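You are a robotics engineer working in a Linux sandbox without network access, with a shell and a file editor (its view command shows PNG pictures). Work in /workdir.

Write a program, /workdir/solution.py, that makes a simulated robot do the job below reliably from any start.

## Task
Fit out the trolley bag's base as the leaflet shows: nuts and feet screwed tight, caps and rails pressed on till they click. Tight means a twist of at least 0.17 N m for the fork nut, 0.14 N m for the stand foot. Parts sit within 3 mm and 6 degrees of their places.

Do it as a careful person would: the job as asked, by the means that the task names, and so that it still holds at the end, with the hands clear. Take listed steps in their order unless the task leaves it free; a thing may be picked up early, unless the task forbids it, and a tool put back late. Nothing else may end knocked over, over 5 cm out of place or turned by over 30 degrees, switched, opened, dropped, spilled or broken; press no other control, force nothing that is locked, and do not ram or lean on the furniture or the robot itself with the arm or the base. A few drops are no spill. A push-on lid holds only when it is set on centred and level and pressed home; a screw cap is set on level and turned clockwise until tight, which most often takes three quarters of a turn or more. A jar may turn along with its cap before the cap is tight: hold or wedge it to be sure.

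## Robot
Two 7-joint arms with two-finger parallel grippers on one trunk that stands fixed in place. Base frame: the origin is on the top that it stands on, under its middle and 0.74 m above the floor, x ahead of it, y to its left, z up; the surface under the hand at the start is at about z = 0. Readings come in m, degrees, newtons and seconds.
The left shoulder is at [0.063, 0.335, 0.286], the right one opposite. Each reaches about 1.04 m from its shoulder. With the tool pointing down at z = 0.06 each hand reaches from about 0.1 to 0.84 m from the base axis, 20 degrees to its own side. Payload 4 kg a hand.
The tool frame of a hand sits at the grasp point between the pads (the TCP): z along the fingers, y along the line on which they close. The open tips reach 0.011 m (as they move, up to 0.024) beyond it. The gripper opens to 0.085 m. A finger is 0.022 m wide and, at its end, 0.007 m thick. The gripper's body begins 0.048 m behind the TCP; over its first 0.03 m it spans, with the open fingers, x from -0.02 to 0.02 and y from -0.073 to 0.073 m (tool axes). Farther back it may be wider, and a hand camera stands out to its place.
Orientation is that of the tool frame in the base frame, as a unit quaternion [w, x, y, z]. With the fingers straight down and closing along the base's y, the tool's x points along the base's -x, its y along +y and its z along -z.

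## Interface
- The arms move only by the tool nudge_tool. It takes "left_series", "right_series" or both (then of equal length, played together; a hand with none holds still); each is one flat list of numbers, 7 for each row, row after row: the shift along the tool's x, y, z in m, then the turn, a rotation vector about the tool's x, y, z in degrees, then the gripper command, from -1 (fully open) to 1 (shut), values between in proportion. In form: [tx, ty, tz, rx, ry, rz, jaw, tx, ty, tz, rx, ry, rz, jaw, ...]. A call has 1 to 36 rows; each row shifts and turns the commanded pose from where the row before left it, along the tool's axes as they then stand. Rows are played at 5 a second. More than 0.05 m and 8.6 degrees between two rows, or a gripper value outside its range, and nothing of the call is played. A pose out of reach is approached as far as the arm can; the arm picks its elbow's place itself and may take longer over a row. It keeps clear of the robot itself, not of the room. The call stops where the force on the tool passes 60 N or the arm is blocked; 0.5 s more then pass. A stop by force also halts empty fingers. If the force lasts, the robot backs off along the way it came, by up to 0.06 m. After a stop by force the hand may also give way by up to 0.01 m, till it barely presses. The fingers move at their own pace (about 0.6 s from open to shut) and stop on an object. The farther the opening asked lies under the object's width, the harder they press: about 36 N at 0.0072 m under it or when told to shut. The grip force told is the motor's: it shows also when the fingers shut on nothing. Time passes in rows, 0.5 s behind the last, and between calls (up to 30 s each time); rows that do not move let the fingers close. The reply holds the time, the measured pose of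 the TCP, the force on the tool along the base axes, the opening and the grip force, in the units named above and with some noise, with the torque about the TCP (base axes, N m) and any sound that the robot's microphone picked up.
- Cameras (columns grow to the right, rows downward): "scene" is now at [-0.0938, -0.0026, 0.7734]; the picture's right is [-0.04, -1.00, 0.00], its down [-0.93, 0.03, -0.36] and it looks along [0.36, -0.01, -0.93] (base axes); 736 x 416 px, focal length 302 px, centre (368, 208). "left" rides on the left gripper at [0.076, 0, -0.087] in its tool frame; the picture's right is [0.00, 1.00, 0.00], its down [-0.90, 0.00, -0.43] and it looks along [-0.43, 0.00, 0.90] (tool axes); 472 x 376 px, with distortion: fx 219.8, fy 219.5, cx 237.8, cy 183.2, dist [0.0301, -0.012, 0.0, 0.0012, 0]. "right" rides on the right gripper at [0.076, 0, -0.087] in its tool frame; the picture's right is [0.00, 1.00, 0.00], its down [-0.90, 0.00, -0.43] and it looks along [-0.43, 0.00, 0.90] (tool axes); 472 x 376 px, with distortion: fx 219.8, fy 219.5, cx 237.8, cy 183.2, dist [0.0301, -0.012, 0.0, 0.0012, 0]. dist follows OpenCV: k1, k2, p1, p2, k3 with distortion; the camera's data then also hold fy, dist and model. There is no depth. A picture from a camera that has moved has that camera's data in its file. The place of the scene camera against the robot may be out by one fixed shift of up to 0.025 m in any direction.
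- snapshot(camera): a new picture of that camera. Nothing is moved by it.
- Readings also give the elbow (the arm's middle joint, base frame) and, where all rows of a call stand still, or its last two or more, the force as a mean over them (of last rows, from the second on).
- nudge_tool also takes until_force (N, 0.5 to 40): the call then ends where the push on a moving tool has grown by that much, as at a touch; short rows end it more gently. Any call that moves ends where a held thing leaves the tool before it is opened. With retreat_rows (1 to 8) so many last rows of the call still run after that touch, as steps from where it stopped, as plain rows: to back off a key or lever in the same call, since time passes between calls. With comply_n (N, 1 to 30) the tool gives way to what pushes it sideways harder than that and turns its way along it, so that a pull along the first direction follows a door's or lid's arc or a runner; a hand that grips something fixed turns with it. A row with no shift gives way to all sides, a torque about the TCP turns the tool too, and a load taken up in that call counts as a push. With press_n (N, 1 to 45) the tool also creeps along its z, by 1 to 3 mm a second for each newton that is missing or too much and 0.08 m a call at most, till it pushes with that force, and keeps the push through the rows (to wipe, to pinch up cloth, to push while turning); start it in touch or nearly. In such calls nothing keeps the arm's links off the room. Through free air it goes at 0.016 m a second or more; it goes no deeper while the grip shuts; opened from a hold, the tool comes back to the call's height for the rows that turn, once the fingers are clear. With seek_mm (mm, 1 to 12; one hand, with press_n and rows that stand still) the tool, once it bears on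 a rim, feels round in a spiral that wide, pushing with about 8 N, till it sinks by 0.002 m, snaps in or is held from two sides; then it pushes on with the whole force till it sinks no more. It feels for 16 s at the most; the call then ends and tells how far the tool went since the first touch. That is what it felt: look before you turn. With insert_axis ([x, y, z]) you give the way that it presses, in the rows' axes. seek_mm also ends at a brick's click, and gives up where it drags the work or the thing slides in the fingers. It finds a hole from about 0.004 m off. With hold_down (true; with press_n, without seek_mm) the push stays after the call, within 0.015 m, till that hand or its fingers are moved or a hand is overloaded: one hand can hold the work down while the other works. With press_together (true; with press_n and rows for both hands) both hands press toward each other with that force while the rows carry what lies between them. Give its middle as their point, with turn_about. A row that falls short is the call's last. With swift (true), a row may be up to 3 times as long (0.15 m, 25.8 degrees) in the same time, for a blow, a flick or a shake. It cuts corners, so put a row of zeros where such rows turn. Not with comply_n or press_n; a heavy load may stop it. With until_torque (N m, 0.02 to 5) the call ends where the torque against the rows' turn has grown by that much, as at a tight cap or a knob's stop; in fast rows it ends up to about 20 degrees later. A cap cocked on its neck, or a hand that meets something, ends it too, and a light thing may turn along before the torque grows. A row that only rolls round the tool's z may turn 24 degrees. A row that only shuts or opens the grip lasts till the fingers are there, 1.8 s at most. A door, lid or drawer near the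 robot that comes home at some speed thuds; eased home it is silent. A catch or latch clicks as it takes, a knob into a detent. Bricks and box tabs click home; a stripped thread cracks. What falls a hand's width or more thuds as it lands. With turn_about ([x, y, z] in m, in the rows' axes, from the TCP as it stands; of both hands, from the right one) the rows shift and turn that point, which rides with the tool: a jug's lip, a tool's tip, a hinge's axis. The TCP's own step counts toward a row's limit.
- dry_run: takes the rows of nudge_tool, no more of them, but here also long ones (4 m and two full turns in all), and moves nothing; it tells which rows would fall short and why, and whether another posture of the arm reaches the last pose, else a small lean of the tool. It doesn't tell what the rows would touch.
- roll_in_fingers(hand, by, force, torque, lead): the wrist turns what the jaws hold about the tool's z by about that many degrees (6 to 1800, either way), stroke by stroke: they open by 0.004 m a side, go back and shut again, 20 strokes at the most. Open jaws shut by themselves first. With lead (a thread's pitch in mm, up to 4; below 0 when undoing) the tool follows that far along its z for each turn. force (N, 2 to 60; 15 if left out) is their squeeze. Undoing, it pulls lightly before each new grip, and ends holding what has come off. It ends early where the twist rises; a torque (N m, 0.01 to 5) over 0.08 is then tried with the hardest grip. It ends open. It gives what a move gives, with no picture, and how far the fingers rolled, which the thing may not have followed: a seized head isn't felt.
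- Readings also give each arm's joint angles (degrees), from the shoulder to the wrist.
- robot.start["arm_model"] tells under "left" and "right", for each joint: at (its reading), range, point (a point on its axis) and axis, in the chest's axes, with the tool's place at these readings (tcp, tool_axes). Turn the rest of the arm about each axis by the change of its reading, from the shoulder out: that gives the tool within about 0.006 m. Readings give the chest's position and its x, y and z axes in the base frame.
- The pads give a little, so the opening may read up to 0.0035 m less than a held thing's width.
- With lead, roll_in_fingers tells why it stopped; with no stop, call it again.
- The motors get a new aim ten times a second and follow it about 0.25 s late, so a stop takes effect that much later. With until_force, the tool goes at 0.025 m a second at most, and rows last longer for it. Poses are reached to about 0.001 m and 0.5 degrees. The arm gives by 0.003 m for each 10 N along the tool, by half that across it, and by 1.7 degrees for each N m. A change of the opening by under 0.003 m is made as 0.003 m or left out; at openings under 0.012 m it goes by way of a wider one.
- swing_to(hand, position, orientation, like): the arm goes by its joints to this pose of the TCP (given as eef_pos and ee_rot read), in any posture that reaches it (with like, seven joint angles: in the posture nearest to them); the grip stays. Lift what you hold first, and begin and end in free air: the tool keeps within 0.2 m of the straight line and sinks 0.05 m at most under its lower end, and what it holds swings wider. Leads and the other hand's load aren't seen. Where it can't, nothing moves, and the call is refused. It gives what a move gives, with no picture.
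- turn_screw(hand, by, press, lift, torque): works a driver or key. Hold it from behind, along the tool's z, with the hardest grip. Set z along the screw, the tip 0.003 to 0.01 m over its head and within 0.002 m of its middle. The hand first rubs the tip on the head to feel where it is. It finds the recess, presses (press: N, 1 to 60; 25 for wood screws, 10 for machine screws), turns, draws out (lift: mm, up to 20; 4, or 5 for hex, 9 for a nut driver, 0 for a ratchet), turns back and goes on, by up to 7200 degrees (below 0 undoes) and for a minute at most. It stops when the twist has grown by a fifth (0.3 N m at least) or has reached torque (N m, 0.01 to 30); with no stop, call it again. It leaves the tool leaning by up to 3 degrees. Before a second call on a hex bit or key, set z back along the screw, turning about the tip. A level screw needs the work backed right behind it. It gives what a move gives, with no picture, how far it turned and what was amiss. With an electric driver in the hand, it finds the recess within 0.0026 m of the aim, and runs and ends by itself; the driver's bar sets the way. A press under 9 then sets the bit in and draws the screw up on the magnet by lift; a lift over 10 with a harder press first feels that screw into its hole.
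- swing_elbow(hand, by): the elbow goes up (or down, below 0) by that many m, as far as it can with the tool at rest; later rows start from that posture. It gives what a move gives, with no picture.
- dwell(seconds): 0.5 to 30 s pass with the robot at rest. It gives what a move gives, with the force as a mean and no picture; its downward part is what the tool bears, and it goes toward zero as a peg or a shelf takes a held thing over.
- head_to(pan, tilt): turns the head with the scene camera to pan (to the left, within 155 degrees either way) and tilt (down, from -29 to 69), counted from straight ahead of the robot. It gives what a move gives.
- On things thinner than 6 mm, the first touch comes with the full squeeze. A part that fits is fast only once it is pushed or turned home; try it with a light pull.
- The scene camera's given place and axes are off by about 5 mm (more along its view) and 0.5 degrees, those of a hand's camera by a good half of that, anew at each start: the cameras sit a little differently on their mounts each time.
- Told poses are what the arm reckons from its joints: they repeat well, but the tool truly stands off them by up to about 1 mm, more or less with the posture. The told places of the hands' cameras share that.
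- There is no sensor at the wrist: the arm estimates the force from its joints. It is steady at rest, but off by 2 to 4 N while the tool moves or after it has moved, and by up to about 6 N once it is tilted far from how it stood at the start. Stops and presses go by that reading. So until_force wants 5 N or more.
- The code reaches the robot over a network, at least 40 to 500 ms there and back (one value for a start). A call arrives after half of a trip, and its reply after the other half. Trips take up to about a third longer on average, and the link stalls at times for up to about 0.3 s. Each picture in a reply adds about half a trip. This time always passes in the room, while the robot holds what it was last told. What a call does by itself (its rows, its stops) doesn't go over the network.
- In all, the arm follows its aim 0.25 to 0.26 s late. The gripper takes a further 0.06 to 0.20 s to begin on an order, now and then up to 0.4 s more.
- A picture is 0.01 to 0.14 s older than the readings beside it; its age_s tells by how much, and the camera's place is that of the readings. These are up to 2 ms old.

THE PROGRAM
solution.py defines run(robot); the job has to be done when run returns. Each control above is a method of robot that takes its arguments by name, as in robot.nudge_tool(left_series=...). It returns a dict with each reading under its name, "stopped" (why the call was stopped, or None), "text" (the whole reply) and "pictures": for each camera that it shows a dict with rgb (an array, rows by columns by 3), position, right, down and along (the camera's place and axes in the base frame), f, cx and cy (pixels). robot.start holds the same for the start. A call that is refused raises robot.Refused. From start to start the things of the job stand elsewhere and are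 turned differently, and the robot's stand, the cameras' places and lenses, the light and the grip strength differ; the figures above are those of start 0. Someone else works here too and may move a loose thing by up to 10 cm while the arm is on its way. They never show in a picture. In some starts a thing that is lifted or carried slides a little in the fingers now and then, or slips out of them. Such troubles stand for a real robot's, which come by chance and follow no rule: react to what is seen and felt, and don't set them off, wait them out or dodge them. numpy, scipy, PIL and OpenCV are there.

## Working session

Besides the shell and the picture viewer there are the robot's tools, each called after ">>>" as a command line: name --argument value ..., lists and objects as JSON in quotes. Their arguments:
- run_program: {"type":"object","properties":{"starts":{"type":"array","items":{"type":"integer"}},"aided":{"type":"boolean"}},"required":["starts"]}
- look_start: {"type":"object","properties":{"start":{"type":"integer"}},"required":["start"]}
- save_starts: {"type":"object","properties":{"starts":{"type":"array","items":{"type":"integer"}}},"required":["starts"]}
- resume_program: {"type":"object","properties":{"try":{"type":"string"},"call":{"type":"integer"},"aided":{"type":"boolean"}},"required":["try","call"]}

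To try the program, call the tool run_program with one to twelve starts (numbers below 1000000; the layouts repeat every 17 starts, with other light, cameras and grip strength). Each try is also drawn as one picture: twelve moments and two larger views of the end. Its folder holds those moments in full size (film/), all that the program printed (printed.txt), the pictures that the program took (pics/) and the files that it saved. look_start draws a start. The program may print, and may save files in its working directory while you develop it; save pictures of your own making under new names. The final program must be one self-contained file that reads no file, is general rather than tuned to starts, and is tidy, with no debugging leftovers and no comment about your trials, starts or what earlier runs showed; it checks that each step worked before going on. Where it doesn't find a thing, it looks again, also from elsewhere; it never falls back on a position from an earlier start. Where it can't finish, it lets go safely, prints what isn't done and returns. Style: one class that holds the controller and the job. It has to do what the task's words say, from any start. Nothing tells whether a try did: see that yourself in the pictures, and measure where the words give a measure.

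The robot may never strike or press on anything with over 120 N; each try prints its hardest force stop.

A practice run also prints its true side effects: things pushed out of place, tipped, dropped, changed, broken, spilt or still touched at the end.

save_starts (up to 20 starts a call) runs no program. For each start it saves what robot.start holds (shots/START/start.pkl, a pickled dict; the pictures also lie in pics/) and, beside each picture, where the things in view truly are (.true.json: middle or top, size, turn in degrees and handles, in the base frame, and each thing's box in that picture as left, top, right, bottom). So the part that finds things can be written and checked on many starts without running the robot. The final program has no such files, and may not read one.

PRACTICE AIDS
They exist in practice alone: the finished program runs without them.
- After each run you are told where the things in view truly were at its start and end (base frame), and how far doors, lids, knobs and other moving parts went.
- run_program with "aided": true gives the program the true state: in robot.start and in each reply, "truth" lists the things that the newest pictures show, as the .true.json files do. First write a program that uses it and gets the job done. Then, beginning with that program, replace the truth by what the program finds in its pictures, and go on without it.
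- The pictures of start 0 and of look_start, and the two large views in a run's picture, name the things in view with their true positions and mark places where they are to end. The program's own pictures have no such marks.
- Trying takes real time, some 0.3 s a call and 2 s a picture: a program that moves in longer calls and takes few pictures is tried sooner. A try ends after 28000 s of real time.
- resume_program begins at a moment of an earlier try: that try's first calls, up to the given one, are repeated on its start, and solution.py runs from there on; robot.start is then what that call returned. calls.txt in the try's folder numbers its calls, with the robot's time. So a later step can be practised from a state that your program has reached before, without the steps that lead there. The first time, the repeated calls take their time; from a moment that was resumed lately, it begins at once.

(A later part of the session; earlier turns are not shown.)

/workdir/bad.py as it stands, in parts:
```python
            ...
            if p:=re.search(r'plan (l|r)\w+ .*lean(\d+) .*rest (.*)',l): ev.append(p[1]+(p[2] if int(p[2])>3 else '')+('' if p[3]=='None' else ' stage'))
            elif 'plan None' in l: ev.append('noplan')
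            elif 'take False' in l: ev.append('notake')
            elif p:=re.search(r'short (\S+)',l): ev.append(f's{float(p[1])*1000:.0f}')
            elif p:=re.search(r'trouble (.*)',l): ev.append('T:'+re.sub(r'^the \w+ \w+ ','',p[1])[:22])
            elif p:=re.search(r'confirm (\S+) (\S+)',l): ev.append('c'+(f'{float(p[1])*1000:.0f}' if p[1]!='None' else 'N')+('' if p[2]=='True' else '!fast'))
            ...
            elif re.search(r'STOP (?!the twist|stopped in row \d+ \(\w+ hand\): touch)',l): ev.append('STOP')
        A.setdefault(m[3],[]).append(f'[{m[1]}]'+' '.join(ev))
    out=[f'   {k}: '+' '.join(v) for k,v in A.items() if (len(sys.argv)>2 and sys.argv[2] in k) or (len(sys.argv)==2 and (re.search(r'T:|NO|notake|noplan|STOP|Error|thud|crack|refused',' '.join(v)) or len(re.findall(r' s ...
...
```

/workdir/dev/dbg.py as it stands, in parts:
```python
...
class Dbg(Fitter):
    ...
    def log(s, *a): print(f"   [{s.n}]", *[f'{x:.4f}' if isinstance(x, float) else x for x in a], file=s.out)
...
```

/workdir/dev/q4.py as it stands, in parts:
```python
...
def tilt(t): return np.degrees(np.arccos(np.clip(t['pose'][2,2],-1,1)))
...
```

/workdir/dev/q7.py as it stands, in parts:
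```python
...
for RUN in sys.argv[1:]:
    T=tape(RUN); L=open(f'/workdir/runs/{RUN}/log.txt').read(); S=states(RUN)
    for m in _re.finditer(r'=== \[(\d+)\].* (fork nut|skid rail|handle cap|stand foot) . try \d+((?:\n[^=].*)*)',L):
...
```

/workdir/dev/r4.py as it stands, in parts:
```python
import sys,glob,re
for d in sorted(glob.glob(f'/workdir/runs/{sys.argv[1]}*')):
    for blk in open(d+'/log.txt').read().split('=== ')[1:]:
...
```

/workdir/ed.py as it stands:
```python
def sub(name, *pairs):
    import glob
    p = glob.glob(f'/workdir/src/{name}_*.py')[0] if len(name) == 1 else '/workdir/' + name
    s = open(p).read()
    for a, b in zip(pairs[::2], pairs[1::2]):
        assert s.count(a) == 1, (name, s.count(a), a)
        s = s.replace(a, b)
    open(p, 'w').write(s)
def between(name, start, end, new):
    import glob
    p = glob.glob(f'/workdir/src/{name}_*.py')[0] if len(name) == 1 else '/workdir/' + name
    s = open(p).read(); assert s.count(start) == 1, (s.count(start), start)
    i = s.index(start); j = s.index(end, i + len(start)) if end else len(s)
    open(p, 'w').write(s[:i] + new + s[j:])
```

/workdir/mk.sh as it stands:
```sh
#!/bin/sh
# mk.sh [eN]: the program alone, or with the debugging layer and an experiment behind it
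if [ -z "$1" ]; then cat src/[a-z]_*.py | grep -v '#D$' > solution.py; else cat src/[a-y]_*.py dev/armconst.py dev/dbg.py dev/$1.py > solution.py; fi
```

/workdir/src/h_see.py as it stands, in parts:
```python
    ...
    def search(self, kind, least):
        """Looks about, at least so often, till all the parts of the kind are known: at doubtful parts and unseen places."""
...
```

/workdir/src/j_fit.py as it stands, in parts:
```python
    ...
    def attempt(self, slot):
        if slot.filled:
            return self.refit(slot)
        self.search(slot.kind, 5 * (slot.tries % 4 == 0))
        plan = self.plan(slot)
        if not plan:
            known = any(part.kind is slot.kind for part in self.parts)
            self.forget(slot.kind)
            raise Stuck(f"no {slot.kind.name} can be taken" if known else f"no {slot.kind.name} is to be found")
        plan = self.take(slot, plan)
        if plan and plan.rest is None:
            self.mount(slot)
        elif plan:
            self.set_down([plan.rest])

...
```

```bash
cd /workdir && python3 - <<'EOF'
from ed import *
import re
s=open('dev/tort.py').read()
s=re.sub(r"        n = int\(re.search.*\n","        n = int(np.asarray(s.robot.start['pictures']['scene']['rgb']).sum())\n",s)
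open('dev/tort.py','w').write(s)
EOF
rm -f stop; ./mk.sh tort; python3 -c "import solution"
```

```text
(no output)
```

>>> run_program --starts '[3,13,20,30,6,16,33,5,8,10,12,2]' --aided true

```text
start 3: the program ran to its end; ended at 1409 s after 681 calls; force stops 0; side effects: none; picture: runs/021_start3/film.png
truly, at the start (base frame, m): grab handle middle [0.367, -0.009, 0.026], turned -94.0 degrees; wheel fork middle [0.464, 0.484, 0.033], turned -24.0 degrees; trolley wheel middle [0.455, 0.385, 0.037], turned -17.0 degrees; axle pin middle [0.32, 0.508, 0.027], turned -180.0 degrees; wheel fork middle [0.345, -0.241, 0.024], turned 100.0 degrees; trolley wheel middle [0.455, 0.055, 0.037], turned -17.0 degrees; axle pin middle [0.32, -0.068, 0.027], turned 0.0 degrees; fork nut middle [0.244, 0.469, 0.017], turned -54.0 degrees; axle cap middle [0.267, 0.53, 0.026], turned 180.0 degrees; skid rail middle [0.415, 0.599, 0.018], turned 144.0 degrees; fork nut middle [0.131, -0.143, 0.008], turned 21.0 degrees; axle cap middle [0.267, -0.09, 0.026], turned 0.0 degrees; skid rail middle [0.522, 0.605, 0.009], turned -162.0 degrees; stand foot middle [0.184, 0.037, 0.04], turned 47.0 degrees; handle cap middle [0.192, -0.049, 0.016], turned -36.0 degrees; trolley pan middle [0.29, 0.22, 0.034], turned -90.0 degrees
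truly, at the end (base frame, m): grab handle middle [0.368, -0.009, 0.026], turned -94.0 degrees; wheel fork middle [0.381, -0.143, 0.033], turned 30.0 degrees; trolley wheel middle [0.457, 0.385, 0.037], turned 180.0 degrees; axle pin middle [0.322, 0.508, 0.027], turned 180.0 degrees; wheel fork middle [0.345, -0.241, 0.024], turned 100.0 degrees; trolley wheel middle [0.473, 0.15, 0.037], turned -30.0 degrees; fork nut middle [0.245, 0.469, 0.017], turned -53.0 degrees; axle cap middle [0.269, 0.537, 0.026], turned -172.0 degrees; skid rail middle [0.26, 0.225, 0.046], turned -40.0 degrees; stand foot middle [0.109, 0.474, 0.016], turned -97.0 degrees; handle cap middle [0.117, 0.431, 0.007], turned 57.0 degrees; fork nut middle [0.231, -0.142, 0.017], turned -51.0 degrees; axle cap middle [0.439, 0.219, 0.018], turned -31.0 degrees; skid rail middle [0.522, 0.605, 0.009], turned -162.0 degrees; stand foot middle [0.278, 0.115, 0.053], turned 175.0 degrees; handle cap middle [0.351, 0.219, 0.044], turned -57.0 degrees
t1409 cpu330
[1, 99, 1, 3, 4, 3, 3, 1, 2, 1, 5, 1, 1, 1, 1, 1]

start 13: the program ran to its end; ended at 1403 s after 601 calls; force stops 0; side effects: none; picture: runs/021_start13/film.png
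truly, at the start (base frame, m): grab handle middle [0.412, -0.335, 0.026], turned 23.0 degrees; wheel fork middle [0.404, 0.165, 0.033], turned -98.0 degrees; trolley wheel middle [0.455, 0.085, 0.037], turned 5.0 degrees; axle pin middle [0.32, 0.208, 0.027], turned -180.0 degrees; wheel fork middle [0.407, -0.482, 0.03], turned -44.0 degrees; trolley wheel middle [0.455, -0.245, 0.037], turned 5.0 degrees; axle pin middle [0.321, -0.367, 0.027], turned 0.0 degrees; fork nut middle [0.238, 0.152, 0.017], turned 88.0 degrees; axle cap middle [0.267, 0.23, 0.026], turned 180.0 degrees; skid rail middle [0.342, 0.325, 0.009], turned -82.0 degrees; stand foot middle [0.084, 0.082, 0.031], turned 105.0 degrees; handle cap middle [0.217, 0.285, 0.016], turned -10.0 degrees; fork nut middle [0.225, -0.407, 0.017], turned 26.0 degrees; axle cap middle [0.267, -0.39, 0.026], turned 0.0 degrees; skid rail middle [0.44, 0.215, 0.018], turned -90.0 degrees; stand foot middle [0.271, -0.287, 0.04], turned 153.0 degrees
truly, at the end (base frame, m): grab handle middle [0.193, 0.135, 0.026], turned 150.0 degrees; wheel fork middle [0.475, -0.011, 0.033], turned -90.0 degrees; trolley wheel middle [0.258, 0.165, 0.02], turned 159.0 degrees; axle pin middle [0.442, -0.082, 0.016], turned 146.0 degrees; wheel fork middle [0.407, -0.482, 0.03], turned -44.0 degrees; trolley wheel middle [0.455, -0.245, 0.037], turned 11.0 degrees; axle pin middle [0.321, -0.367, 0.027], turned 0.0 degrees; fork nut middle [0.271, -0.082, 0.045], turned -91.0 degrees; axle cap middle [0.422, 0.169, 0.018], turned -150.0 degrees; skid rail middle [0.342, 0.325, 0.009], turned -82.0 degrees; stand foot middle [0.084, 0.082, 0.031], turned 105.0 degrees; handle cap middle [0.483, -0.147, 0.016], turned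 -156.0 degrees; fork nut middle [0.225, -0.407, 0.017], turned 26.0 degrees; axle cap middle [0.267, -0.39, 0.026], turned 0.0 degrees; skid rail middle [0.323, -0.08, 0.046], turned 180.0 degrees; stand foot middle [0.271, -0.287, 0.04], turned 153.0 degrees
t1403 cpu253
[1, 1, 5, 1, 1, 7, 1, 3, 1, 3, 1, 2, 1, 2, 1, 2, 1]

start 20: the program ran to its end; ended at 1433 s after 692 calls; force stops 0; side effects: none; picture: runs/021_start20/film.png
truly, at the start (base frame, m): grab handle middle [0.367, -0.009, 0.026], turned -94.0 degrees; wheel fork middle [0.463, 0.484, 0.033], turned -24.0 degrees; trolley wheel middle [0.455, 0.385, 0.037], turned -17.0 degrees; axle pin middle [0.32, 0.508, 0.027], turned -180.0 degrees; wheel fork middle [0.345, -0.241, 0.024], turned 100.0 degrees; trolley wheel middle [0.455, 0.055, 0.037], turned -17.0 degrees; axle pin middle [0.32, -0.067, 0.027], turned 0.0 degrees; fork nut middle [0.244, 0.469, 0.017], turned -54.0 degrees; axle cap middle [0.267, 0.53, 0.026], turned 180.0 degrees; skid rail middle [0.415, 0.599, 0.018], turned 144.0 degrees; fork nut middle [0.131, -0.143, 0.008], turned 21.0 degrees; axle cap middle [0.267, -0.09, 0.026], turned 0.0 degrees; skid rail middle [0.521, 0.606, 0.009], turned -162.0 degrees; stand foot middle [0.184, 0.037, 0.04], turned 47.0 degrees; handle cap middle [0.192, -0.049, 0.016], turned -36.0 degrees; trolley pan middle [0.29, 0.22, 0.034], turned -90.0 degrees
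truly, at the end (base frame, m): grab handle middle [0.367, -0.009, 0.026], turned -94.0 degrees; wheel fork middle [0.231, -0.141, 0.033], turned 30.0 degrees; trolley wheel middle [0.455, 0.385, 0.037], turned 10.0 degrees; axle pin middle [0.32, 0.508, 0.027], turned -180.0 degrees; wheel fork middle [0.345, -0.241, 0.024], turned 100.0 degrees; trolley wheel middle [0.384, -0.141, 0.037], turned -180.0 degrees; axle pin middle [0.312, 0.006, 0.016], turned 16.0 degrees; fork nut middle [0.244, 0.469, 0.017], turned -54.0 degrees; axle cap middle [0.441, 0.223, 0.018], turned 149.0 degrees; skid rail middle [0.351, 0.221, 0.046], turned 120.0 degrees; stand foot middle [0.108, 0.474, 0.016], turned -97.0 degrees; fork nut middle [0.269, 0.223, 0.049], turned -61.0 degrees; axle cap middle [0.267, -0.09, 0.026], turned 0.0 degrees; skid rail middle [0.57, 0.642, 0.009], turned -176.0 degrees; stand foot middle [0.184, 0.037, 0.04], turned 47.0 degrees; handle cap middle [0.476, 0.151, 0.016], turned 20.0 degrees
t1433 cpu308
[2, 2, 6, 1, 99, 1, 6, 1, 2, 1, 1, 1, 7, 1]

start 30: the program ran to its end; ended at 1153 s after 561 calls; force stops 0; side effects: none; picture: runs/021_start30/film.png
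truly, at the start (base frame, m): grab handle middle [0.412, -0.335, 0.026], turned 23.0 degrees; wheel fork middle [0.404, 0.165, 0.033], turned -98.0 degrees; trolley wheel middle [0.455, 0.085, 0.037], turned 5.0 degrees; axle pin middle [0.32, 0.208, 0.027], turned -180.0 degrees; wheel fork middle [0.407, -0.482, 0.03], turned -44.0 degrees; trolley wheel middle [0.455, -0.245, 0.037], turned 5.0 degrees; axle pin middle [0.321, -0.367, 0.027], turned 0.0 degrees; fork nut middle [0.238, 0.152, 0.017], turned 88.0 degrees; axle cap middle [0.267, 0.23, 0.026], turned 180.0 degrees; skid rail middle [0.342, 0.325, 0.009], turned -82.0 degrees; stand foot middle [0.084, 0.082, 0.031], turned 105.0 degrees; handle cap middle [0.217, 0.285, 0.016], turned -10.0 degrees; fork nut middle [0.225, -0.407, 0.017], turned 26.0 degrees; axle cap middle [0.267, -0.39, 0.026], turned 0.0 degrees; skid rail middle [0.44, 0.215, 0.018], turned -90.0 degrees; stand foot middle [0.271, -0.287, 0.04], turned 153.0 degrees
truly, at the end (base frame, m): grab handle middle [0.148, -0.362, 0.015], turned -114.0 degrees; wheel fork middle [0.316, 0.139, 0.033], turned -60.0 degrees; trolley wheel middle [0.422, 0.171, 0.037], turned -150.0 degrees; axle pin middle [0.315, -0.314, 0.016], turned -37.0 degrees; wheel fork middle [0.407, -0.482, 0.03], turned -44.0 degrees; trolley wheel middle [0.455, -0.245, 0.037], turned 21.0 degrees; axle pin middle [0.32, -0.368, 0.027], turned -5.0 degrees; fork nut middle [0.27, -0.08, 0.045], turned 157.0 degrees; axle cap middle [0.439, -0.077, 0.018], turned -80.0 degrees; skid rail middle [0.342, 0.325, 0.009], turned -82.0 degrees; stand foot middle [0.084, 0.082, 0.031], turned 105.0 degrees; handle cap middle [0.474, -0.011, 0.016], turned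 -179.0 degrees; fork nut middle [0.225, -0.407, 0.017], turned 26.0 degrees; axle cap middle [0.267, -0.39, 0.026], turned 0.0 degrees; skid rail middle [0.353, -0.08, 0.046], turned -60.0 degrees; stand foot middle [0.475, -0.148, 0.04], turned 17.0 degrees
t1153 cpu289
[1, 1, 2, 1, 1, 2, 2, 99, 3, 3, 1, 1, 1, 2, 1, 99, 1, 3, 1, 1]

start 6: the program ran to its end; ended at 1420 s after 686 calls; force stops 0; side effects: none; picture: runs/021_start6/film.png
truly, at the start (base frame, m): grab handle middle [0.437, -0.332, 0.026], turned 171.0 degrees; wheel fork middle [0.438, 0.261, 0.033], turned -74.0 degrees; trolley wheel middle [0.455, 0.185, 0.037], turned -126.0 degrees; axle pin middle [0.32, 0.308, 0.027], turned -180.0 degrees; wheel fork middle [0.45, -0.228, 0.033], turned -141.0 degrees; trolley wheel middle [0.455, -0.145, 0.037], turned -126.0 degrees; axle pin middle [0.321, -0.267, 0.027], turned 0.0 degrees; fork nut middle [0.283, 0.391, 0.017], turned -105.0 degrees; axle cap middle [0.267, 0.33, 0.026], turned 180.0 degrees; skid rail middle [0.481, 0.381, 0.018], turned -52.0 degrees; stand foot middle [0.075, 0.185, 0.031], turned -85.0 degrees; handle cap middle [0.204, 0.292, 0.016], turned 2.0 degrees; fork nut middle [0.16, -0.289, 0.012], turned 87.0 degrees; axle cap middle [0.267, -0.29, 0.026], turned 0.0 degrees; skid rail middle [0.44, 0.315, 0.018], turned -90.0 degrees; stand foot middle [0.124, -0.1, 0.031], turned -172.0 degrees
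truly, at the end (base frame, m): grab handle middle [0.192, -0.195, 0.026], turned 150.0 degrees; wheel fork middle [0.438, 0.261, 0.033], turned -74.0 degrees; trolley wheel middle [0.353, 0.022, 0.065], turned 60.0 degrees; axle pin middle [0.32, 0.308, 0.027], turned -180.0 degrees; wheel fork middle [0.42, -0.231, 0.033], turned 150.0 degrees; trolley wheel middle [0.455, -0.145, 0.037], turned 11.0 degrees; axle pin middle [0.476, 0.09, 0.015], turned -113.0 degrees; fork nut middle [0.44, 0.02, 0.017], turned -141.0 degrees; axle cap middle [0.267, 0.33, 0.026], turned 180.0 degrees; skid rail middle [0.316, 0.025, 0.046], turned -37.0 degrees; stand foot middle [0.075, 0.185, 0.031], turned -85.0 degrees; handle cap middle [0.308, 0.24, 0.016], turned -102.0 degrees; fork nut middle [0.16, -0.289, 0.012], turned 87.0 degrees; axle cap middle [0.475, -0.05, 0.018], turned -90.0 degrees; skid rail middle [0.44, 0.315, 0.018], turned -90.0 degrees; stand foot middle [0.31, -0.195, 0.04], turned -84.0 degrees
t1419 cpu297
[1, 3, 99, 3, 1, 2, 1, 2, 1, 5, 1, 1, 1, 1, 1, 1, 1, 3, 1]

start 16: the program ran to its end; ended at 1412 s after 621 calls; force stops 0; side effects: none; picture: runs/021_start16/film.png
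truly, at the start (base frame, m): grab handle middle [0.391, -0.334, 0.024], turned -97.0 degrees; wheel fork middle [0.451, 0.343, 0.033], turned 176.0 degrees; trolley wheel middle [0.405, 0.235, 0.037], turned -24.0 degrees; axle pin middle [0.27, 0.358, 0.027], turned -180.0 degrees; wheel fork middle [0.33, -0.169, 0.033], turned -14.0 degrees; trolley wheel middle [0.405, -0.095, 0.037], turned -24.0 degrees; axle pin middle [0.271, -0.217, 0.027], turned 0.0 degrees; axle cap middle [0.217, 0.38, 0.026], turned 180.0 degrees; skid rail middle [0.39, 0.415, 0.018], turned -90.0 degrees; stand foot middle [0.2, 0.327, 0.04], turned 93.0 degrees; handle cap middle [0.114, 0.246, 0.008], turned 79.0 degrees; fork nut middle [0.108, -0.264, 0.012], turned 89.0 degrees; axle cap middle [0.217, -0.24, 0.026], turned 0.0 degrees; skid rail middle [0.308, 0.344, 0.018], turned -177.0 degrees; stand foot middle [0.14, -0.123, 0.04], turned -169.0 degrees; handle cap middle [0.063, -0.256, 0.007], turned -52.0 degrees
truly, at the end (base frame, m): grab handle middle [0.224, 0.131, 0.048], turned -38.0 degrees; wheel fork middle [0.451, 0.343, 0.033], turned 176.0 degrees; trolley wheel middle [0.405, 0.235, 0.037], turned -11.0 degrees; axle pin middle [0.27, 0.358, 0.027], turned 179.0 degrees; wheel fork middle [0.425, 0.001, 0.033], turned 120.0 degrees; trolley wheel middle [0.37, -0.18, 0.037], turned -30.0 degrees; axle pin middle [0.329, -0.292, 0.015], turned -31.0 degrees; fork nut middle [0.426, 0.14, 0.017], turned -48.0 degrees; axle cap middle [0.217, 0.38, 0.026], turned 180.0 degrees; skid rail middle [0.273, 0.071, 0.046], turned 179.0 degrees; stand foot middle [0.261, -0.145, 0.04], turned 3.0 degrees; handle cap middle [0.114, 0.246, 0.008], turned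 79.0 degrees; fork nut middle [0.108, -0.264, 0.012], turned 89.0 degrees; axle cap middle [0.218, 0.073, 0.046], turned 110.0 degrees; skid rail middle [0.308, 0.351, 0.018], turned -175.0 degrees; stand foot middle [0.14, -0.123, 0.04], turned -169.0 degrees
t1412 cpu344
[1, 6, 1, 2, 3, 1, 1, 2, 1, 1, 2, 1, 1, 3, 1, 2, 1, 1, 1]

start 33: the program ran to its end; ended at 1407 s after 589 calls; force stops 0; side effects: none; picture: runs/021_start33/film.png
truly, at the start (base frame, m): grab handle middle [0.391, -0.334, 0.024], turned -97.0 degrees; wheel fork middle [0.451, 0.343, 0.033], turned 176.0 degrees; trolley wheel middle [0.405, 0.235, 0.037], turned -24.0 degrees; axle pin middle [0.27, 0.358, 0.027], turned -180.0 degrees; wheel fork middle [0.33, -0.169, 0.033], turned -14.0 degrees; trolley wheel middle [0.405, -0.095, 0.037], turned -24.0 degrees; axle pin middle [0.271, -0.217, 0.027], turned 0.0 degrees; axle cap middle [0.217, 0.38, 0.026], turned 180.0 degrees; skid rail middle [0.39, 0.415, 0.018], turned -90.0 degrees; stand foot middle [0.2, 0.327, 0.04], turned 93.0 degrees; handle cap middle [0.114, 0.246, 0.008], turned 79.0 degrees; fork nut middle [0.108, -0.264, 0.012], turned 89.0 degrees; axle cap middle [0.217, -0.24, 0.026], turned 0.0 degrees; skid rail middle [0.308, 0.344, 0.018], turned -177.0 degrees; stand foot middle [0.14, -0.123, 0.04], turned -169.0 degrees; handle cap middle [0.063, -0.256, 0.007], turned -52.0 degrees
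truly, at the end (base frame, m): grab handle middle [0.236, 0.143, 0.048], turned 152.0 degrees; wheel fork middle [0.451, 0.343, 0.033], turned 176.0 degrees; trolley wheel middle [0.326, -0.291, 0.037], turned 150.0 degrees; axle pin middle [0.27, 0.358, 0.027], turned -180.0 degrees; wheel fork middle [0.33, -0.169, 0.033], turned -14.0 degrees; trolley wheel middle [0.405, -0.095, 0.037], turned 23.0 degrees; axle pin middle [0.271, -0.217, 0.027], turned 0.0 degrees; fork nut middle [0.172, 0.459, 0.012], turned 24.0 degrees; axle cap middle [0.217, 0.38, 0.026], turned 180.0 degrees; skid rail middle [0.274, 0.068, 0.046], turned 178.0 degrees; stand foot middle [0.425, 0.139, 0.04], turned 63.0 degrees; handle cap middle [0.114, 0.246, 0.008], turned 79.0 degrees; fork nut middle [0.219, 0.07, 0.045], turned 145.0 degrees; axle cap middle [0.217, -0.24, 0.026], turned 0.0 degrees; skid rail middle [0.351, 0.028, 0.018], turned 0.0 degrees; stand foot middle [0.14, -0.123, 0.04], turned -169.0 degrees
t1406 cpu423
[1, 1, 2, 5, 1, 7, 1, 99, 1, 3, 1]

start 5: the program ran to its end; ended at 1429 s after 610 calls; force stops 0; side effects: none; picture: runs/021_start5/film.png
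truly, at the start (base frame, m): grab handle middle [0.287, -0.386, 0.023], turned -41.0 degrees; wheel fork middle [0.492, 0.301, 0.033], turned -23.0 degrees; trolley wheel middle [0.455, 0.185, 0.037], turned -86.0 degrees; axle pin middle [0.32, 0.308, 0.027], turned -180.0 degrees; wheel fork middle [0.469, -0.306, 0.033], turned -28.0 degrees; trolley wheel middle [0.455, -0.145, 0.037], turned -86.0 degrees; axle pin middle [0.32, -0.268, 0.027], turned 0.0 degrees; fork nut middle [0.166, 0.402, 0.012], turned 104.0 degrees; axle cap middle [0.267, 0.33, 0.026], turned 180.0 degrees; skid rail middle [0.512, 0.389, 0.016], turned 108.0 degrees; stand foot middle [0.137, 0.233, 0.031], turned 18.0 degrees; handle cap middle [0.292, 0.203, 0.016], turned 89.0 degrees; fork nut middle [0.102, -0.25, 0.008], turned -90.0 degrees; axle cap middle [0.267, -0.29, 0.026], turned 0.0 degrees; skid rail middle [0.375, 0.35, 0.018], turned -158.0 degrees; stand foot middle [0.123, -0.106, 0.031], turned -24.0 degrees
truly, at the end (base frame, m): grab handle middle [0.474, -0.05, 0.026], turned 90.0 degrees; wheel fork middle [0.492, 0.301, 0.033], turned -23.0 degrees; trolley wheel middle [0.455, 0.185, 0.037], turned -149.0 degrees; axle pin middle [0.42, -0.23, 0.015], turned -123.0 degrees; wheel fork middle [0.314, -0.165, 0.024], turned 76.0 degrees; trolley wheel middle [0.473, 0.089, 0.037], turned 0.0 degrees; axle pin middle [0.32, -0.268, 0.027], turned 0.0 degrees; fork nut middle [0.165, 0.4, 0.011], turned 105.0 degrees; axle cap middle [0.439, 0.019, 0.018], turned -3.0 degrees; skid rail middle [0.513, 0.389, 0.016], turned 108.0 degrees; stand foot middle [0.137, 0.233, 0.031], turned 18.0 degrees; handle cap middle [0.292, 0.203, 0.016], turned 89.0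 degrees; fork nut middle [0.352, 0.02, 0.045], turned -109.0 degrees; axle cap middle [0.267, -0.29, 0.026], turned 0.0 degrees; skid rail middle [0.339, 0.281, 0.018], turned 158.0 degrees; stand foot middle [0.31, -0.2, 0.04], turned 30.0 degrees
t1429 cpu425
[1, 99, 2, 3, 3, 1, 2, 2, 1, 1, 99, 1, 1, 1, 2, 1, 6, 1]

start 8: the program ran to its end; ended at 1422 s after 533 calls; force stops 0; side effects: none; picture: runs/021_start8/film.png
truly, at the start (base frame, m): grab handle middle [0.377, -0.271, 0.025], turned 97.0 degrees; wheel fork middle [0.437, 0.355, 0.033], turned -90.0 degrees; trolley wheel middle [0.455, 0.285, 0.037], turned -61.0 degrees; axle pin middle [0.32, 0.408, 0.027], turned -180.0 degrees; wheel fork middle [0.458, -0.118, 0.033], turned -90.0 degrees; trolley wheel middle [0.455, -0.045, 0.037], turned -62.0 degrees; axle pin middle [0.32, -0.168, 0.027], turned 0.0 degrees; fork nut middle [0.151, 0.299, 0.008], turned 98.0 degrees; axle cap middle [0.267, 0.43, 0.026], turned 180.0 degrees; skid rail middle [0.395, 0.487, 0.018], turned 133.0 degrees; stand foot middle [0.132, 0.373, 0.016], turned -90.0 degrees; handle cap middle [0.231, 0.512, 0.008], turned 175.0 degrees; fork nut middle [0.134, -0.212, 0.008], turned 150.0 degrees; axle cap middle [0.267, -0.19, 0.026], turned 0.0 degrees; skid rail middle [0.44, 0.415, 0.018], turned -90.0 degrees; stand foot middle [0.252, -0.075, 0.04], turned 130.0 degrees
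truly, at the end (base frame, m): grab handle middle [0.377, -0.271, 0.025], turned 97.0 degrees; wheel fork middle [0.437, 0.355, 0.033], turned -90.0 degrees; trolley wheel middle [0.455, 0.285, 0.037], turned -180.0 degrees; axle pin middle [0.32, 0.408, 0.027], turned -180.0 degrees; wheel fork middle [0.259, -0.144, 0.028], turned -17.0 degrees; trolley wheel middle [0.709, -0.178, 0.028], turned -120.0 degrees; axle pin middle [0.439, 0.119, 0.015], turned 173.0 degrees; fork nut middle [0.151, 0.299, 0.008], turned 98.0 degrees; axle cap middle [0.267, 0.43, 0.026], turned 180.0 degrees; skid rail middle [0.424, 0.267, 0.018], turned -146.0 degrees; stand foot middle [0.132, 0.373, 0.016], turned -90.0 degrees; handle cap middle [0.231, 0.512, 0.008], turned 175.0 degrees; fork nut middle [0.474, 0.05, 0.017], turned -98.0 degrees; axle cap middle [0.263, -0.19, 0.026], turned -10.0 degrees; skid rail middle [0.44, 0.415, 0.018], turned -90.0 degrees; stand foot middle [0.252, -0.075, 0.04], turned 130.0 degrees
t1421 cpu356
[1, 99, 1, 1, 6, 1, 3, 1, 99, 1, 2, 1]

start 10: the program ran to its end; ended at 1445 s after 572 calls; force stops 0; side effects: none; picture: runs/021_start10/film.png
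truly, at the start (base frame, m): grab handle middle [0.469, -0.377, 0.024], turned 102.0 degrees; wheel fork middle [0.309, 0.242, 0.033], turned -92.0 degrees; trolley wheel middle [0.455, 0.185, 0.037], turned -8.0 degrees; axle pin middle [0.32, 0.308, 0.027], turned -180.0 degrees; wheel fork middle [0.437, -0.215, 0.033], turned -90.0 degrees; trolley wheel middle [0.455, -0.145, 0.037], turned -8.0 degrees; axle pin middle [0.321, -0.267, 0.027], turned 0.0 degrees; fork nut middle [0.291, 0.387, 0.017], turned -120.0 degrees; axle cap middle [0.267, 0.33, 0.026], turned 180.0 degrees; skid rail middle [0.351, 0.406, 0.017], turned -165.0 degrees; stand foot middle [0.189, 0.358, 0.04], turned 163.0 degrees; handle cap middle [0.158, 0.285, 0.008], turned -60.0 degrees; fork nut middle [0.205, -0.342, 0.017], turned 118.0 degrees; axle cap middle [0.267, -0.29, 0.026], turned 0.0 degrees; skid rail middle [0.421, 0.318, 0.018], turned 92.0 degrees; stand foot middle [0.265, -0.237, 0.04], turned 26.0 degrees
truly, at the end (base frame, m): grab handle middle [0.261, 0.206, 0.041], turned -53.0 degrees; wheel fork middle [0.309, 0.242, 0.033], turned -92.0 degrees; trolley wheel middle [0.455, 0.185, 0.037], turned -17.0 degrees; axle pin middle [0.32, 0.308, 0.027], turned -180.0 degrees; wheel fork middle [0.421, -0.23, 0.033], turned -30.0 degrees; trolley wheel middle [0.27, 0.02, 0.065], turned 90.0 degrees; axle pin middle [0.32, -0.267, 0.027], turned -180.0 degrees; fork nut middle [0.291, 0.387, 0.017], turned -120.0 degrees; axle cap middle [0.267, 0.33, 0.026], turned 180.0 degrees; skid rail middle [0.351, 0.406, 0.017], turned -165.0 degrees; stand foot middle [0.189, 0.358, 0.04], turned 163.0 degrees; handle cap middle [0.158, 0.285, 0.008], turned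 -60.0 degrees; fork nut middle [0.323, 0.02, 0.045], turned 52.0 degrees; axle cap middle [0.337, -0.282, 0.018], turned -110.0 degrees; skid rail middle [0.475, -0.049, 0.018], turned 0.0 degrees; stand foot middle [0.309, -0.196, 0.04], turned -19.0 degrees
t1445 cpu428
[1, 1, 4, 1, 7, 1, 2, 99, 1, 1, 1, 1, 1, 99, 1, 3]

start 12: the program ran to its end; ended at 1409 s after 582 calls; force stops 0; side effects: none; picture: runs/021_start12/film.png
truly, at the start (base frame, m): grab handle middle [0.382, -0.22, 0.026], turned 4.0 degrees; wheel fork middle [0.387, 0.305, 0.033], turned -90.0 degrees; trolley wheel middle [0.405, 0.235, 0.037], turned -40.0 degrees; axle pin middle [0.27, 0.358, 0.027], turned -180.0 degrees; wheel fork middle [0.329, -0.342, 0.029], turned -69.0 degrees; trolley wheel middle [0.405, -0.095, 0.037], turned -40.0 degrees; axle pin middle [0.271, -0.217, 0.027], turned 0.0 degrees; fork nut middle [0.017, 0.41, 0.008], turned -50.0 degrees; axle cap middle [0.217, 0.38, 0.026], turned 180.0 degrees; skid rail middle [0.458, 0.449, 0.017], turned -105.0 degrees; stand foot middle [0.206, 0.436, 0.04], turned -147.0 degrees; fork nut middle [0.097, -0.203, 0.008], turned 59.0 degrees; axle cap middle [0.217, -0.24, 0.026], turned 0.0 degrees; skid rail middle [0.39, 0.365, 0.018], turned -90.0 degrees; stand foot middle [0.148, -0.136, 0.04], turned -57.0 degrees; handle cap middle [0.163, -0.29, 0.016], turned 119.0 degrees
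truly, at the end (base frame, m): grab handle middle [0.369, -0.179, 0.026], turned -150.0 degrees; wheel fork middle [0.386, 0.301, 0.033], turned -89.0 degrees; trolley wheel middle [0.405, 0.235, 0.037], turned 0.0 degrees; axle pin middle [0.27, 0.358, 0.027], turned -180.0 degrees; wheel fork middle [0.329, -0.342, 0.029], turned -69.0 degrees; trolley wheel middle [0.37, 0.802, 0.028], turned -89.0 degrees; axle pin middle [0.426, 0.141, 0.016], turned -149.0 degrees; fork nut middle [0.017, 0.41, 0.008], turned -50.0 degrees; axle cap middle [0.217, 0.38, 0.026], turned 180.0 degrees; skid rail middle [0.458, 0.449, 0.017], turned -105.0 degrees; stand foot middle [0.206, 0.436, 0.04], turned -147.0 degrees; fork nut middle [0.303, 0.071, 0.045], turned 7.0 degrees; axle cap middle [0.464, -0.004, 0.014], turned -104.0 degrees; skid rail middle [0.388, -0.031, 0.018], turned -156.0 degrees; stand foot middle [0.148, -0.136, 0.04], turned -57.0 degrees; handle cap middle [0.163, -0.29, 0.016], turned 119.0 degrees
t1409 cpu478
[1, 1, 1, 1, 5, 2, 1, 2, 1, 5, 1, 99, 1, 1, 1]

start 2: the program ran to its end; ended at 1342 s after 647 calls; force stops 0; side effects: none; picture: runs/021_start2/film.png
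truly, at the start (base frame, m): grab handle middle [0.368, -0.463, 0.026], turned 99.0 degrees; wheel fork middle [0.437, 0.155, 0.033], turned -90.0 degrees; trolley wheel middle [0.455, 0.085, 0.037], turned 18.0 degrees; axle pin middle [0.32, 0.208, 0.027], turned -180.0 degrees; wheel fork middle [0.467, -0.35, 0.033], turned 93.0 degrees; trolley wheel middle [0.455, -0.245, 0.037], turned 18.0 degrees; axle pin middle [0.321, -0.367, 0.027], turned 0.0 degrees; fork nut middle [0.057, 0.094, 0.008], turned -14.0 degrees; axle cap middle [0.267, 0.23, 0.026], turned 180.0 degrees; skid rail middle [0.395, 0.289, 0.018], turned -98.0 degrees; stand foot middle [0.295, 0.364, 0.016], turned 171.0 degrees; handle cap middle [0.119, 0.184, 0.007], turned 82.0 degrees; fork nut middle [0.217, -0.417, 0.017], turned 113.0 degrees; axle cap middle [0.267, -0.39, 0.026], turned 0.0 degrees; skid rail middle [0.398, 0.227, 0.018], turned 97.0 degrees; stand foot middle [0.233, -0.321, 0.04], turned 66.0 degrees
truly, at the end (base frame, m): grab handle middle [0.191, 0.134, 0.026], turned -32.0 degrees; wheel fork middle [0.42, 0.171, 0.033], turned 0.0 degrees; trolley wheel middle [0.455, 0.085, 0.037], turned -180.0 degrees; axle pin middle [0.476, -0.149, 0.016], turned -21.0 degrees; wheel fork middle [0.467, -0.35, 0.033], turned 93.0 degrees; trolley wheel middle [0.299, 0.135, 0.037], turned 1.0 degrees; axle pin middle [0.321, -0.367, 0.027], turned 0.0 degrees; fork nut middle [0.057, 0.094, 0.008], turned -14.0 degrees; axle cap middle [0.439, -0.08, 0.018], turned -180.0 degrees; skid rail middle [0.395, 0.289, 0.018], turned -98.0 degrees; stand foot middle [0.295, 0.364, 0.016], turned 171.0 degrees; handle cap middle [0.224, -0.077, 0.044], turned 90.0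 degrees; fork nut middle [0.352, -0.082, 0.045], turned 179.0 degrees; axle cap middle [0.267, -0.39, 0.026], turned 0.0 degrees; skid rail middle [0.287, -0.168, 0.046], turned -48.0 degrees; stand foot middle [0.475, -0.009, 0.04], turned -35.0 degrees
t1342 cpu356
[1, 1, 99, 2, 1, 3, 1, 1, 1, 3, 1, 4, 1, 2, 1, 1, 1, 3, 1, 6]
```

```bash
cd /workdir; cat > tb.py <<'EOF'
"""tb.py runprefix [min tries]: torture episodes"""
import sys,glob,re
least=int(sys.argv[2]) if len(sys.argv)>2 else 4
for d in sorted(glob.glob(f'/workdir/runs/{sys.argv[1]}*'),key=lambda d:int(d.split('start')[1])):
    L=open(d+'/log.txt').read(); ep=[]
    for blk in L.split('=== ')[1:]:
        m=re.match(r'\[(\d+)\] t(\d+) cpu\d+ (.*) . try',blk); ev=[]; end=None
        for l in blk.split('\n')[1:]:
            if p:=re.search(r'plan (l|r)\w+ .*\]z(\S+) .* e(\S+) g.*lean(\d+) w(\d+) .*rest (.*)',l): ev.append(f'z{float(p[2]):.1f}'+p[1]+(p[4] if int(p[4])>3 else '')+('' if p[6]=='None' else '>'+','.join(f'{float(x):.0f}' for x in p[6].strip('[] ').split())).replace('-0','0'))
            elif 'plan None' in l: ev.append('noplan')
            elif 'take False' in l: ev.append('notake')
            elif (p:=re.search(r'trouble (.*)',l)) and 'can be taken' not in l: ev.append('T:'+re.sub(r'^the \w+ \w+ ','',p[1])[:18])
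            elif 'SLID' in l: ev.append('slid')
            elif 'Error' in l: ev.append(l[:60])
            elif p:=re.search(r'READY.*believed tilt (\d+) .*tilt(\d+)',l):
                end='ok' if abs(int(p[1])-int(p[2]))<12 or m[3] in('wheel',) else f'WRONG {p[1]}/{p[2]}'
            elif 'READY' in l: end='ok'
            elif 'GAVE' in l: end='GAVE UP'
        ep.append(f'[{m[1]}]'+' '.join(ev))
        if end:
            if len(ep)>=least or end!='ok': print(d.split('start')[1],m[3],end,' '.join(ep))
            ep=[]
EOF
python3 tb.py 021 | sort -k2,3 -s
```

```text
2 axle cap ok [340]z0.0r15 notake [351]noplan [353]z-1.0r37>1,0,0 notake [361]z-0.0r
10 axle cap GAVE UP [430]noplan [443]noplan [451]noplan [458]noplan [468]noplan [471]noplan [479]noplan [486]noplan
12 axle cap GAVE UP [401]noplan [406]noplan [413]noplan [436]noplan [450]noplan [453]noplan [460]noplan [465]noplan
20 axle pin ok [553]z-0.1l15>1,0,0 notake [571]z0.0r15>1,0,0 notake [578]noplan [580]z-0.0l23>1,0,0 [610]z-0.0l notake [614]z-0.1l5 notake [620]z-0.0l15
30 axle pin GAVE UP [193]noplan [198]noplan [203]noplan [206]noplan [213]noplan [226]noplan [229]noplan [232]noplan
3 fork nut ok [240]z-1.0l30>1,0,0 slid [276]z-0.0l45>0,0,-1 notake [283]z0.0l33>0,0,-1 slid [305]z1.0l
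8 fork nut ok [104]z-1.0l30>1,0,0 notake [112]z0.0l15>0,0,-1 notake [116]z-1.0l30>1,0,0 [133]z-0.0l33>0,0,-1 notake [146]z0.0l37>0,0,-1 [167]z1.0l
10 fork nut ok [152]z-1.0l30>1,0,0 [176]z0.0l45>0,0,-1 notake [183]z0.0r45>0,0,-1 notake [195]z-0.0r33>0,0,-1 [222]z1.0r T:slipped out of the [233]z-0.0r30>0,0,-1 [255]z1.0r
12 fork nut ok [107]z-0.0l15>1,0,0 [151]z0.0l33>0,0,-1 notake [155]z0.7l49 notake [160]z-0.0l23>0,0,-1 [191]z1.0l
13 fork nut ok [180]z1.0l notake [191]z-1.0l37>1,0,0 [211]z-0.0l53>0,0,-1 notake [218]z0.0r33>0,0,-1 notake [234]noplan [260]z0.0r22>0,0,-1 [290]z1.0r
20 fork nut GAVE UP [199]z-0.0l>1,0,0 [228]z-0.0l38>0,0,-1 notake [232]z-0.0l30>0,0,-1 [251]z1.0l notake [266]z-1.0l30>1,0,0 slid [288]z-0.0l45>0,0,-1 [306]z1.0l notake [313]z-1.0l38>1,0,0 slid
33 fork nut ok [94]z0.0r45>0,0,-1 slid [112]z1.0r notake [119]z-1.0r37>1,0,0 [137]z0.0r33>0,0,-1 slid [163]z1.0r
33 fork nut ok [197]z0.0l15>1,0,0 [236]z0.0l37>0,0,-1 notake [240]z0.0l33>0,0,-1 slid [259]z1.0l notake [274]z-1.0l30>1,0,0 [292]z0.0r37>0,0,-1 [314]z1.0r
5 grab handle ok [445]z-0.0r40>0,0,-1 notake [458]noplan [460]noplan T:no grab handle is  [481]noplan T:no grab handle is  [508]z-0.0l39>0,0,-1 [533]z1.0l slid
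10 grab handle GAVE UP [327]noplan [332]noplan [333]noplan [334]noplan [339]noplan [340]noplan [341]noplan [342]noplan
30 grab handle GAVE UP [428]noplan [434]noplan [435]noplan [436]noplan [441]noplan [442]noplan [445]noplan [446]noplan
8 handle cap WRONG 0/90 [186]z1.0l
12 handle cap ok [302]z1.0r notake [316]z0.0r>1,0,0 [333]z0.0r30>0,0,-1 notake [337]z0.0r30>0,0,-1 slid [367]z1.0r slid
16 handle cap WRONG 0/86 [371]z1.0l23>0,0,-1 slid [390]z1.0l slid
16 handle cap WRONG 0/86 [404]z1.0r
2 skid rail GAVE UP [61]z0.0r8>0,0,-1 notake [72]noplan [72]z0.0r8>0,0,-1 notake [82]z0.0r45>0,0,-1 notake [100]noplan [102]z0.0r7>0,0,-1 notake [108]z0.0r38>0,0,-1 notake [115]noplan
3 skid rail GAVE UP [41]z-1.0l23>0,1,0 [60]z-0.0l>0,0,-1 notake [65]z-1.0l14>0,1,0 [85]z1.0l notake [99]z-1.0l15>0,1,0 slid [117]z0.0l7>0,0,-1 notake [122]z-1.0l15>0,1,0 [142]z-1.0l15>0,1,0
5 skid rail GAVE UP [40]noplan [46]noplan [49]z-1.0l5>0,1,0 notake [53]noplan [57]z-1.0l5>0,1,0 notake [64]noplan [66]noplan [67]noplan
6 skid rail GAVE UP [83]z-1.0l15>0,1,0 [106]z0.0l>0,0,-1 notake [111]z-1.0l15>0,1,0 [131]z-1.0l15>0,1,0 [156]z0.0l>0,0,-1 notake [161]z-1.0l15>0,1,0 [178]z0.0l>0,0,-1 notake [183]z-1.0r15>0,1,0
8 skid rail GAVE UP [41]noplan [47]noplan [48]noplan [49]noplan [56]noplan [57]noplan [58]noplan [59]noplan
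10 skid rail WRONG 9/85 [41]z1.0l7
10 skid rail ok [61]z-0.0l>0,0,-1 [86]z1.0l>0,0,-1 notake [91]z1.0l>0,0,-1 [109]z1.0l
12 skid rail WRONG 35/49 [61]z1.0l slid T:slipped out of the
13 skid rail ok [61]z0.0r15>0,0,-1 [80]z1.0r notake [85]z0.0r>0,0,-1 [101]z-0.0l7>0,0,-1 [126]z1.0l
16 skid rail ok [41]z1.0r notake [55]z0.0r15>0,0,-1 [75]z1.0r notake [80]z-0.0l7>0,0,-1 slid [117]z1.0l notake [122]z1.0l
20 skid rail ok [92]z0.0l15>0,0,-1 slid [117]z1.0l notake [122]z-0.0l7>0,0,-1 [138]z0.0l>0,0,-1 [162]z1.0l notake [167]z1.0l
2 stand foot ok [513]noplan [538]z-0.3l9>1,0,0 slid [589]z-0.1r40>0,0,-1 notake [594]z-0.0r29>0,0,-1 [624]z1.0r notake [628]z1.0r
33 wheel GAVE UP [347]noplan [361]z1.0r37>1,0,0 notake [374]noplan [400]noplan [420]z1.0l37>1,0,0 notake [429]noplan [456]z1.0l38>1,0,0 [480]z0.7l19 notake
5 wheel fork GAVE UP [327]noplan [328]noplan [329]noplan [330]noplan [340]noplan [341]noplan [342]noplan [343]noplan
8 wheel fork GAVE UP [278]z0.0l52>0,0,-1 notake [287]noplan [289]noplan [296]z1.0l notake [304]noplan [304]noplan [310]z0.0l52>0,0,-1 notake [317]noplan
3 wheel ok [486]z1.0l37>1,0,0 [507]z-0.0l15 notake [513]noplan [536]z0.0l notake [557]z-0.0l
6 wheel ok [366]z1.0l37>1,0,0 notake [376]z1.0l>0,0,-1 [394]z1.0l37>1,0,0 notake [401]z1.0l37>1,0,0 [423]z0.0l
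20 wheel ok [362]z1.0l38>1,0,0 notake [377]z1.0l>0,0,-1 [395]z1.0l38>1,0,0 notake [402]z1.0r37>1,0,0 [431]z-0.7r33 notake [435]z-0.0l15
```

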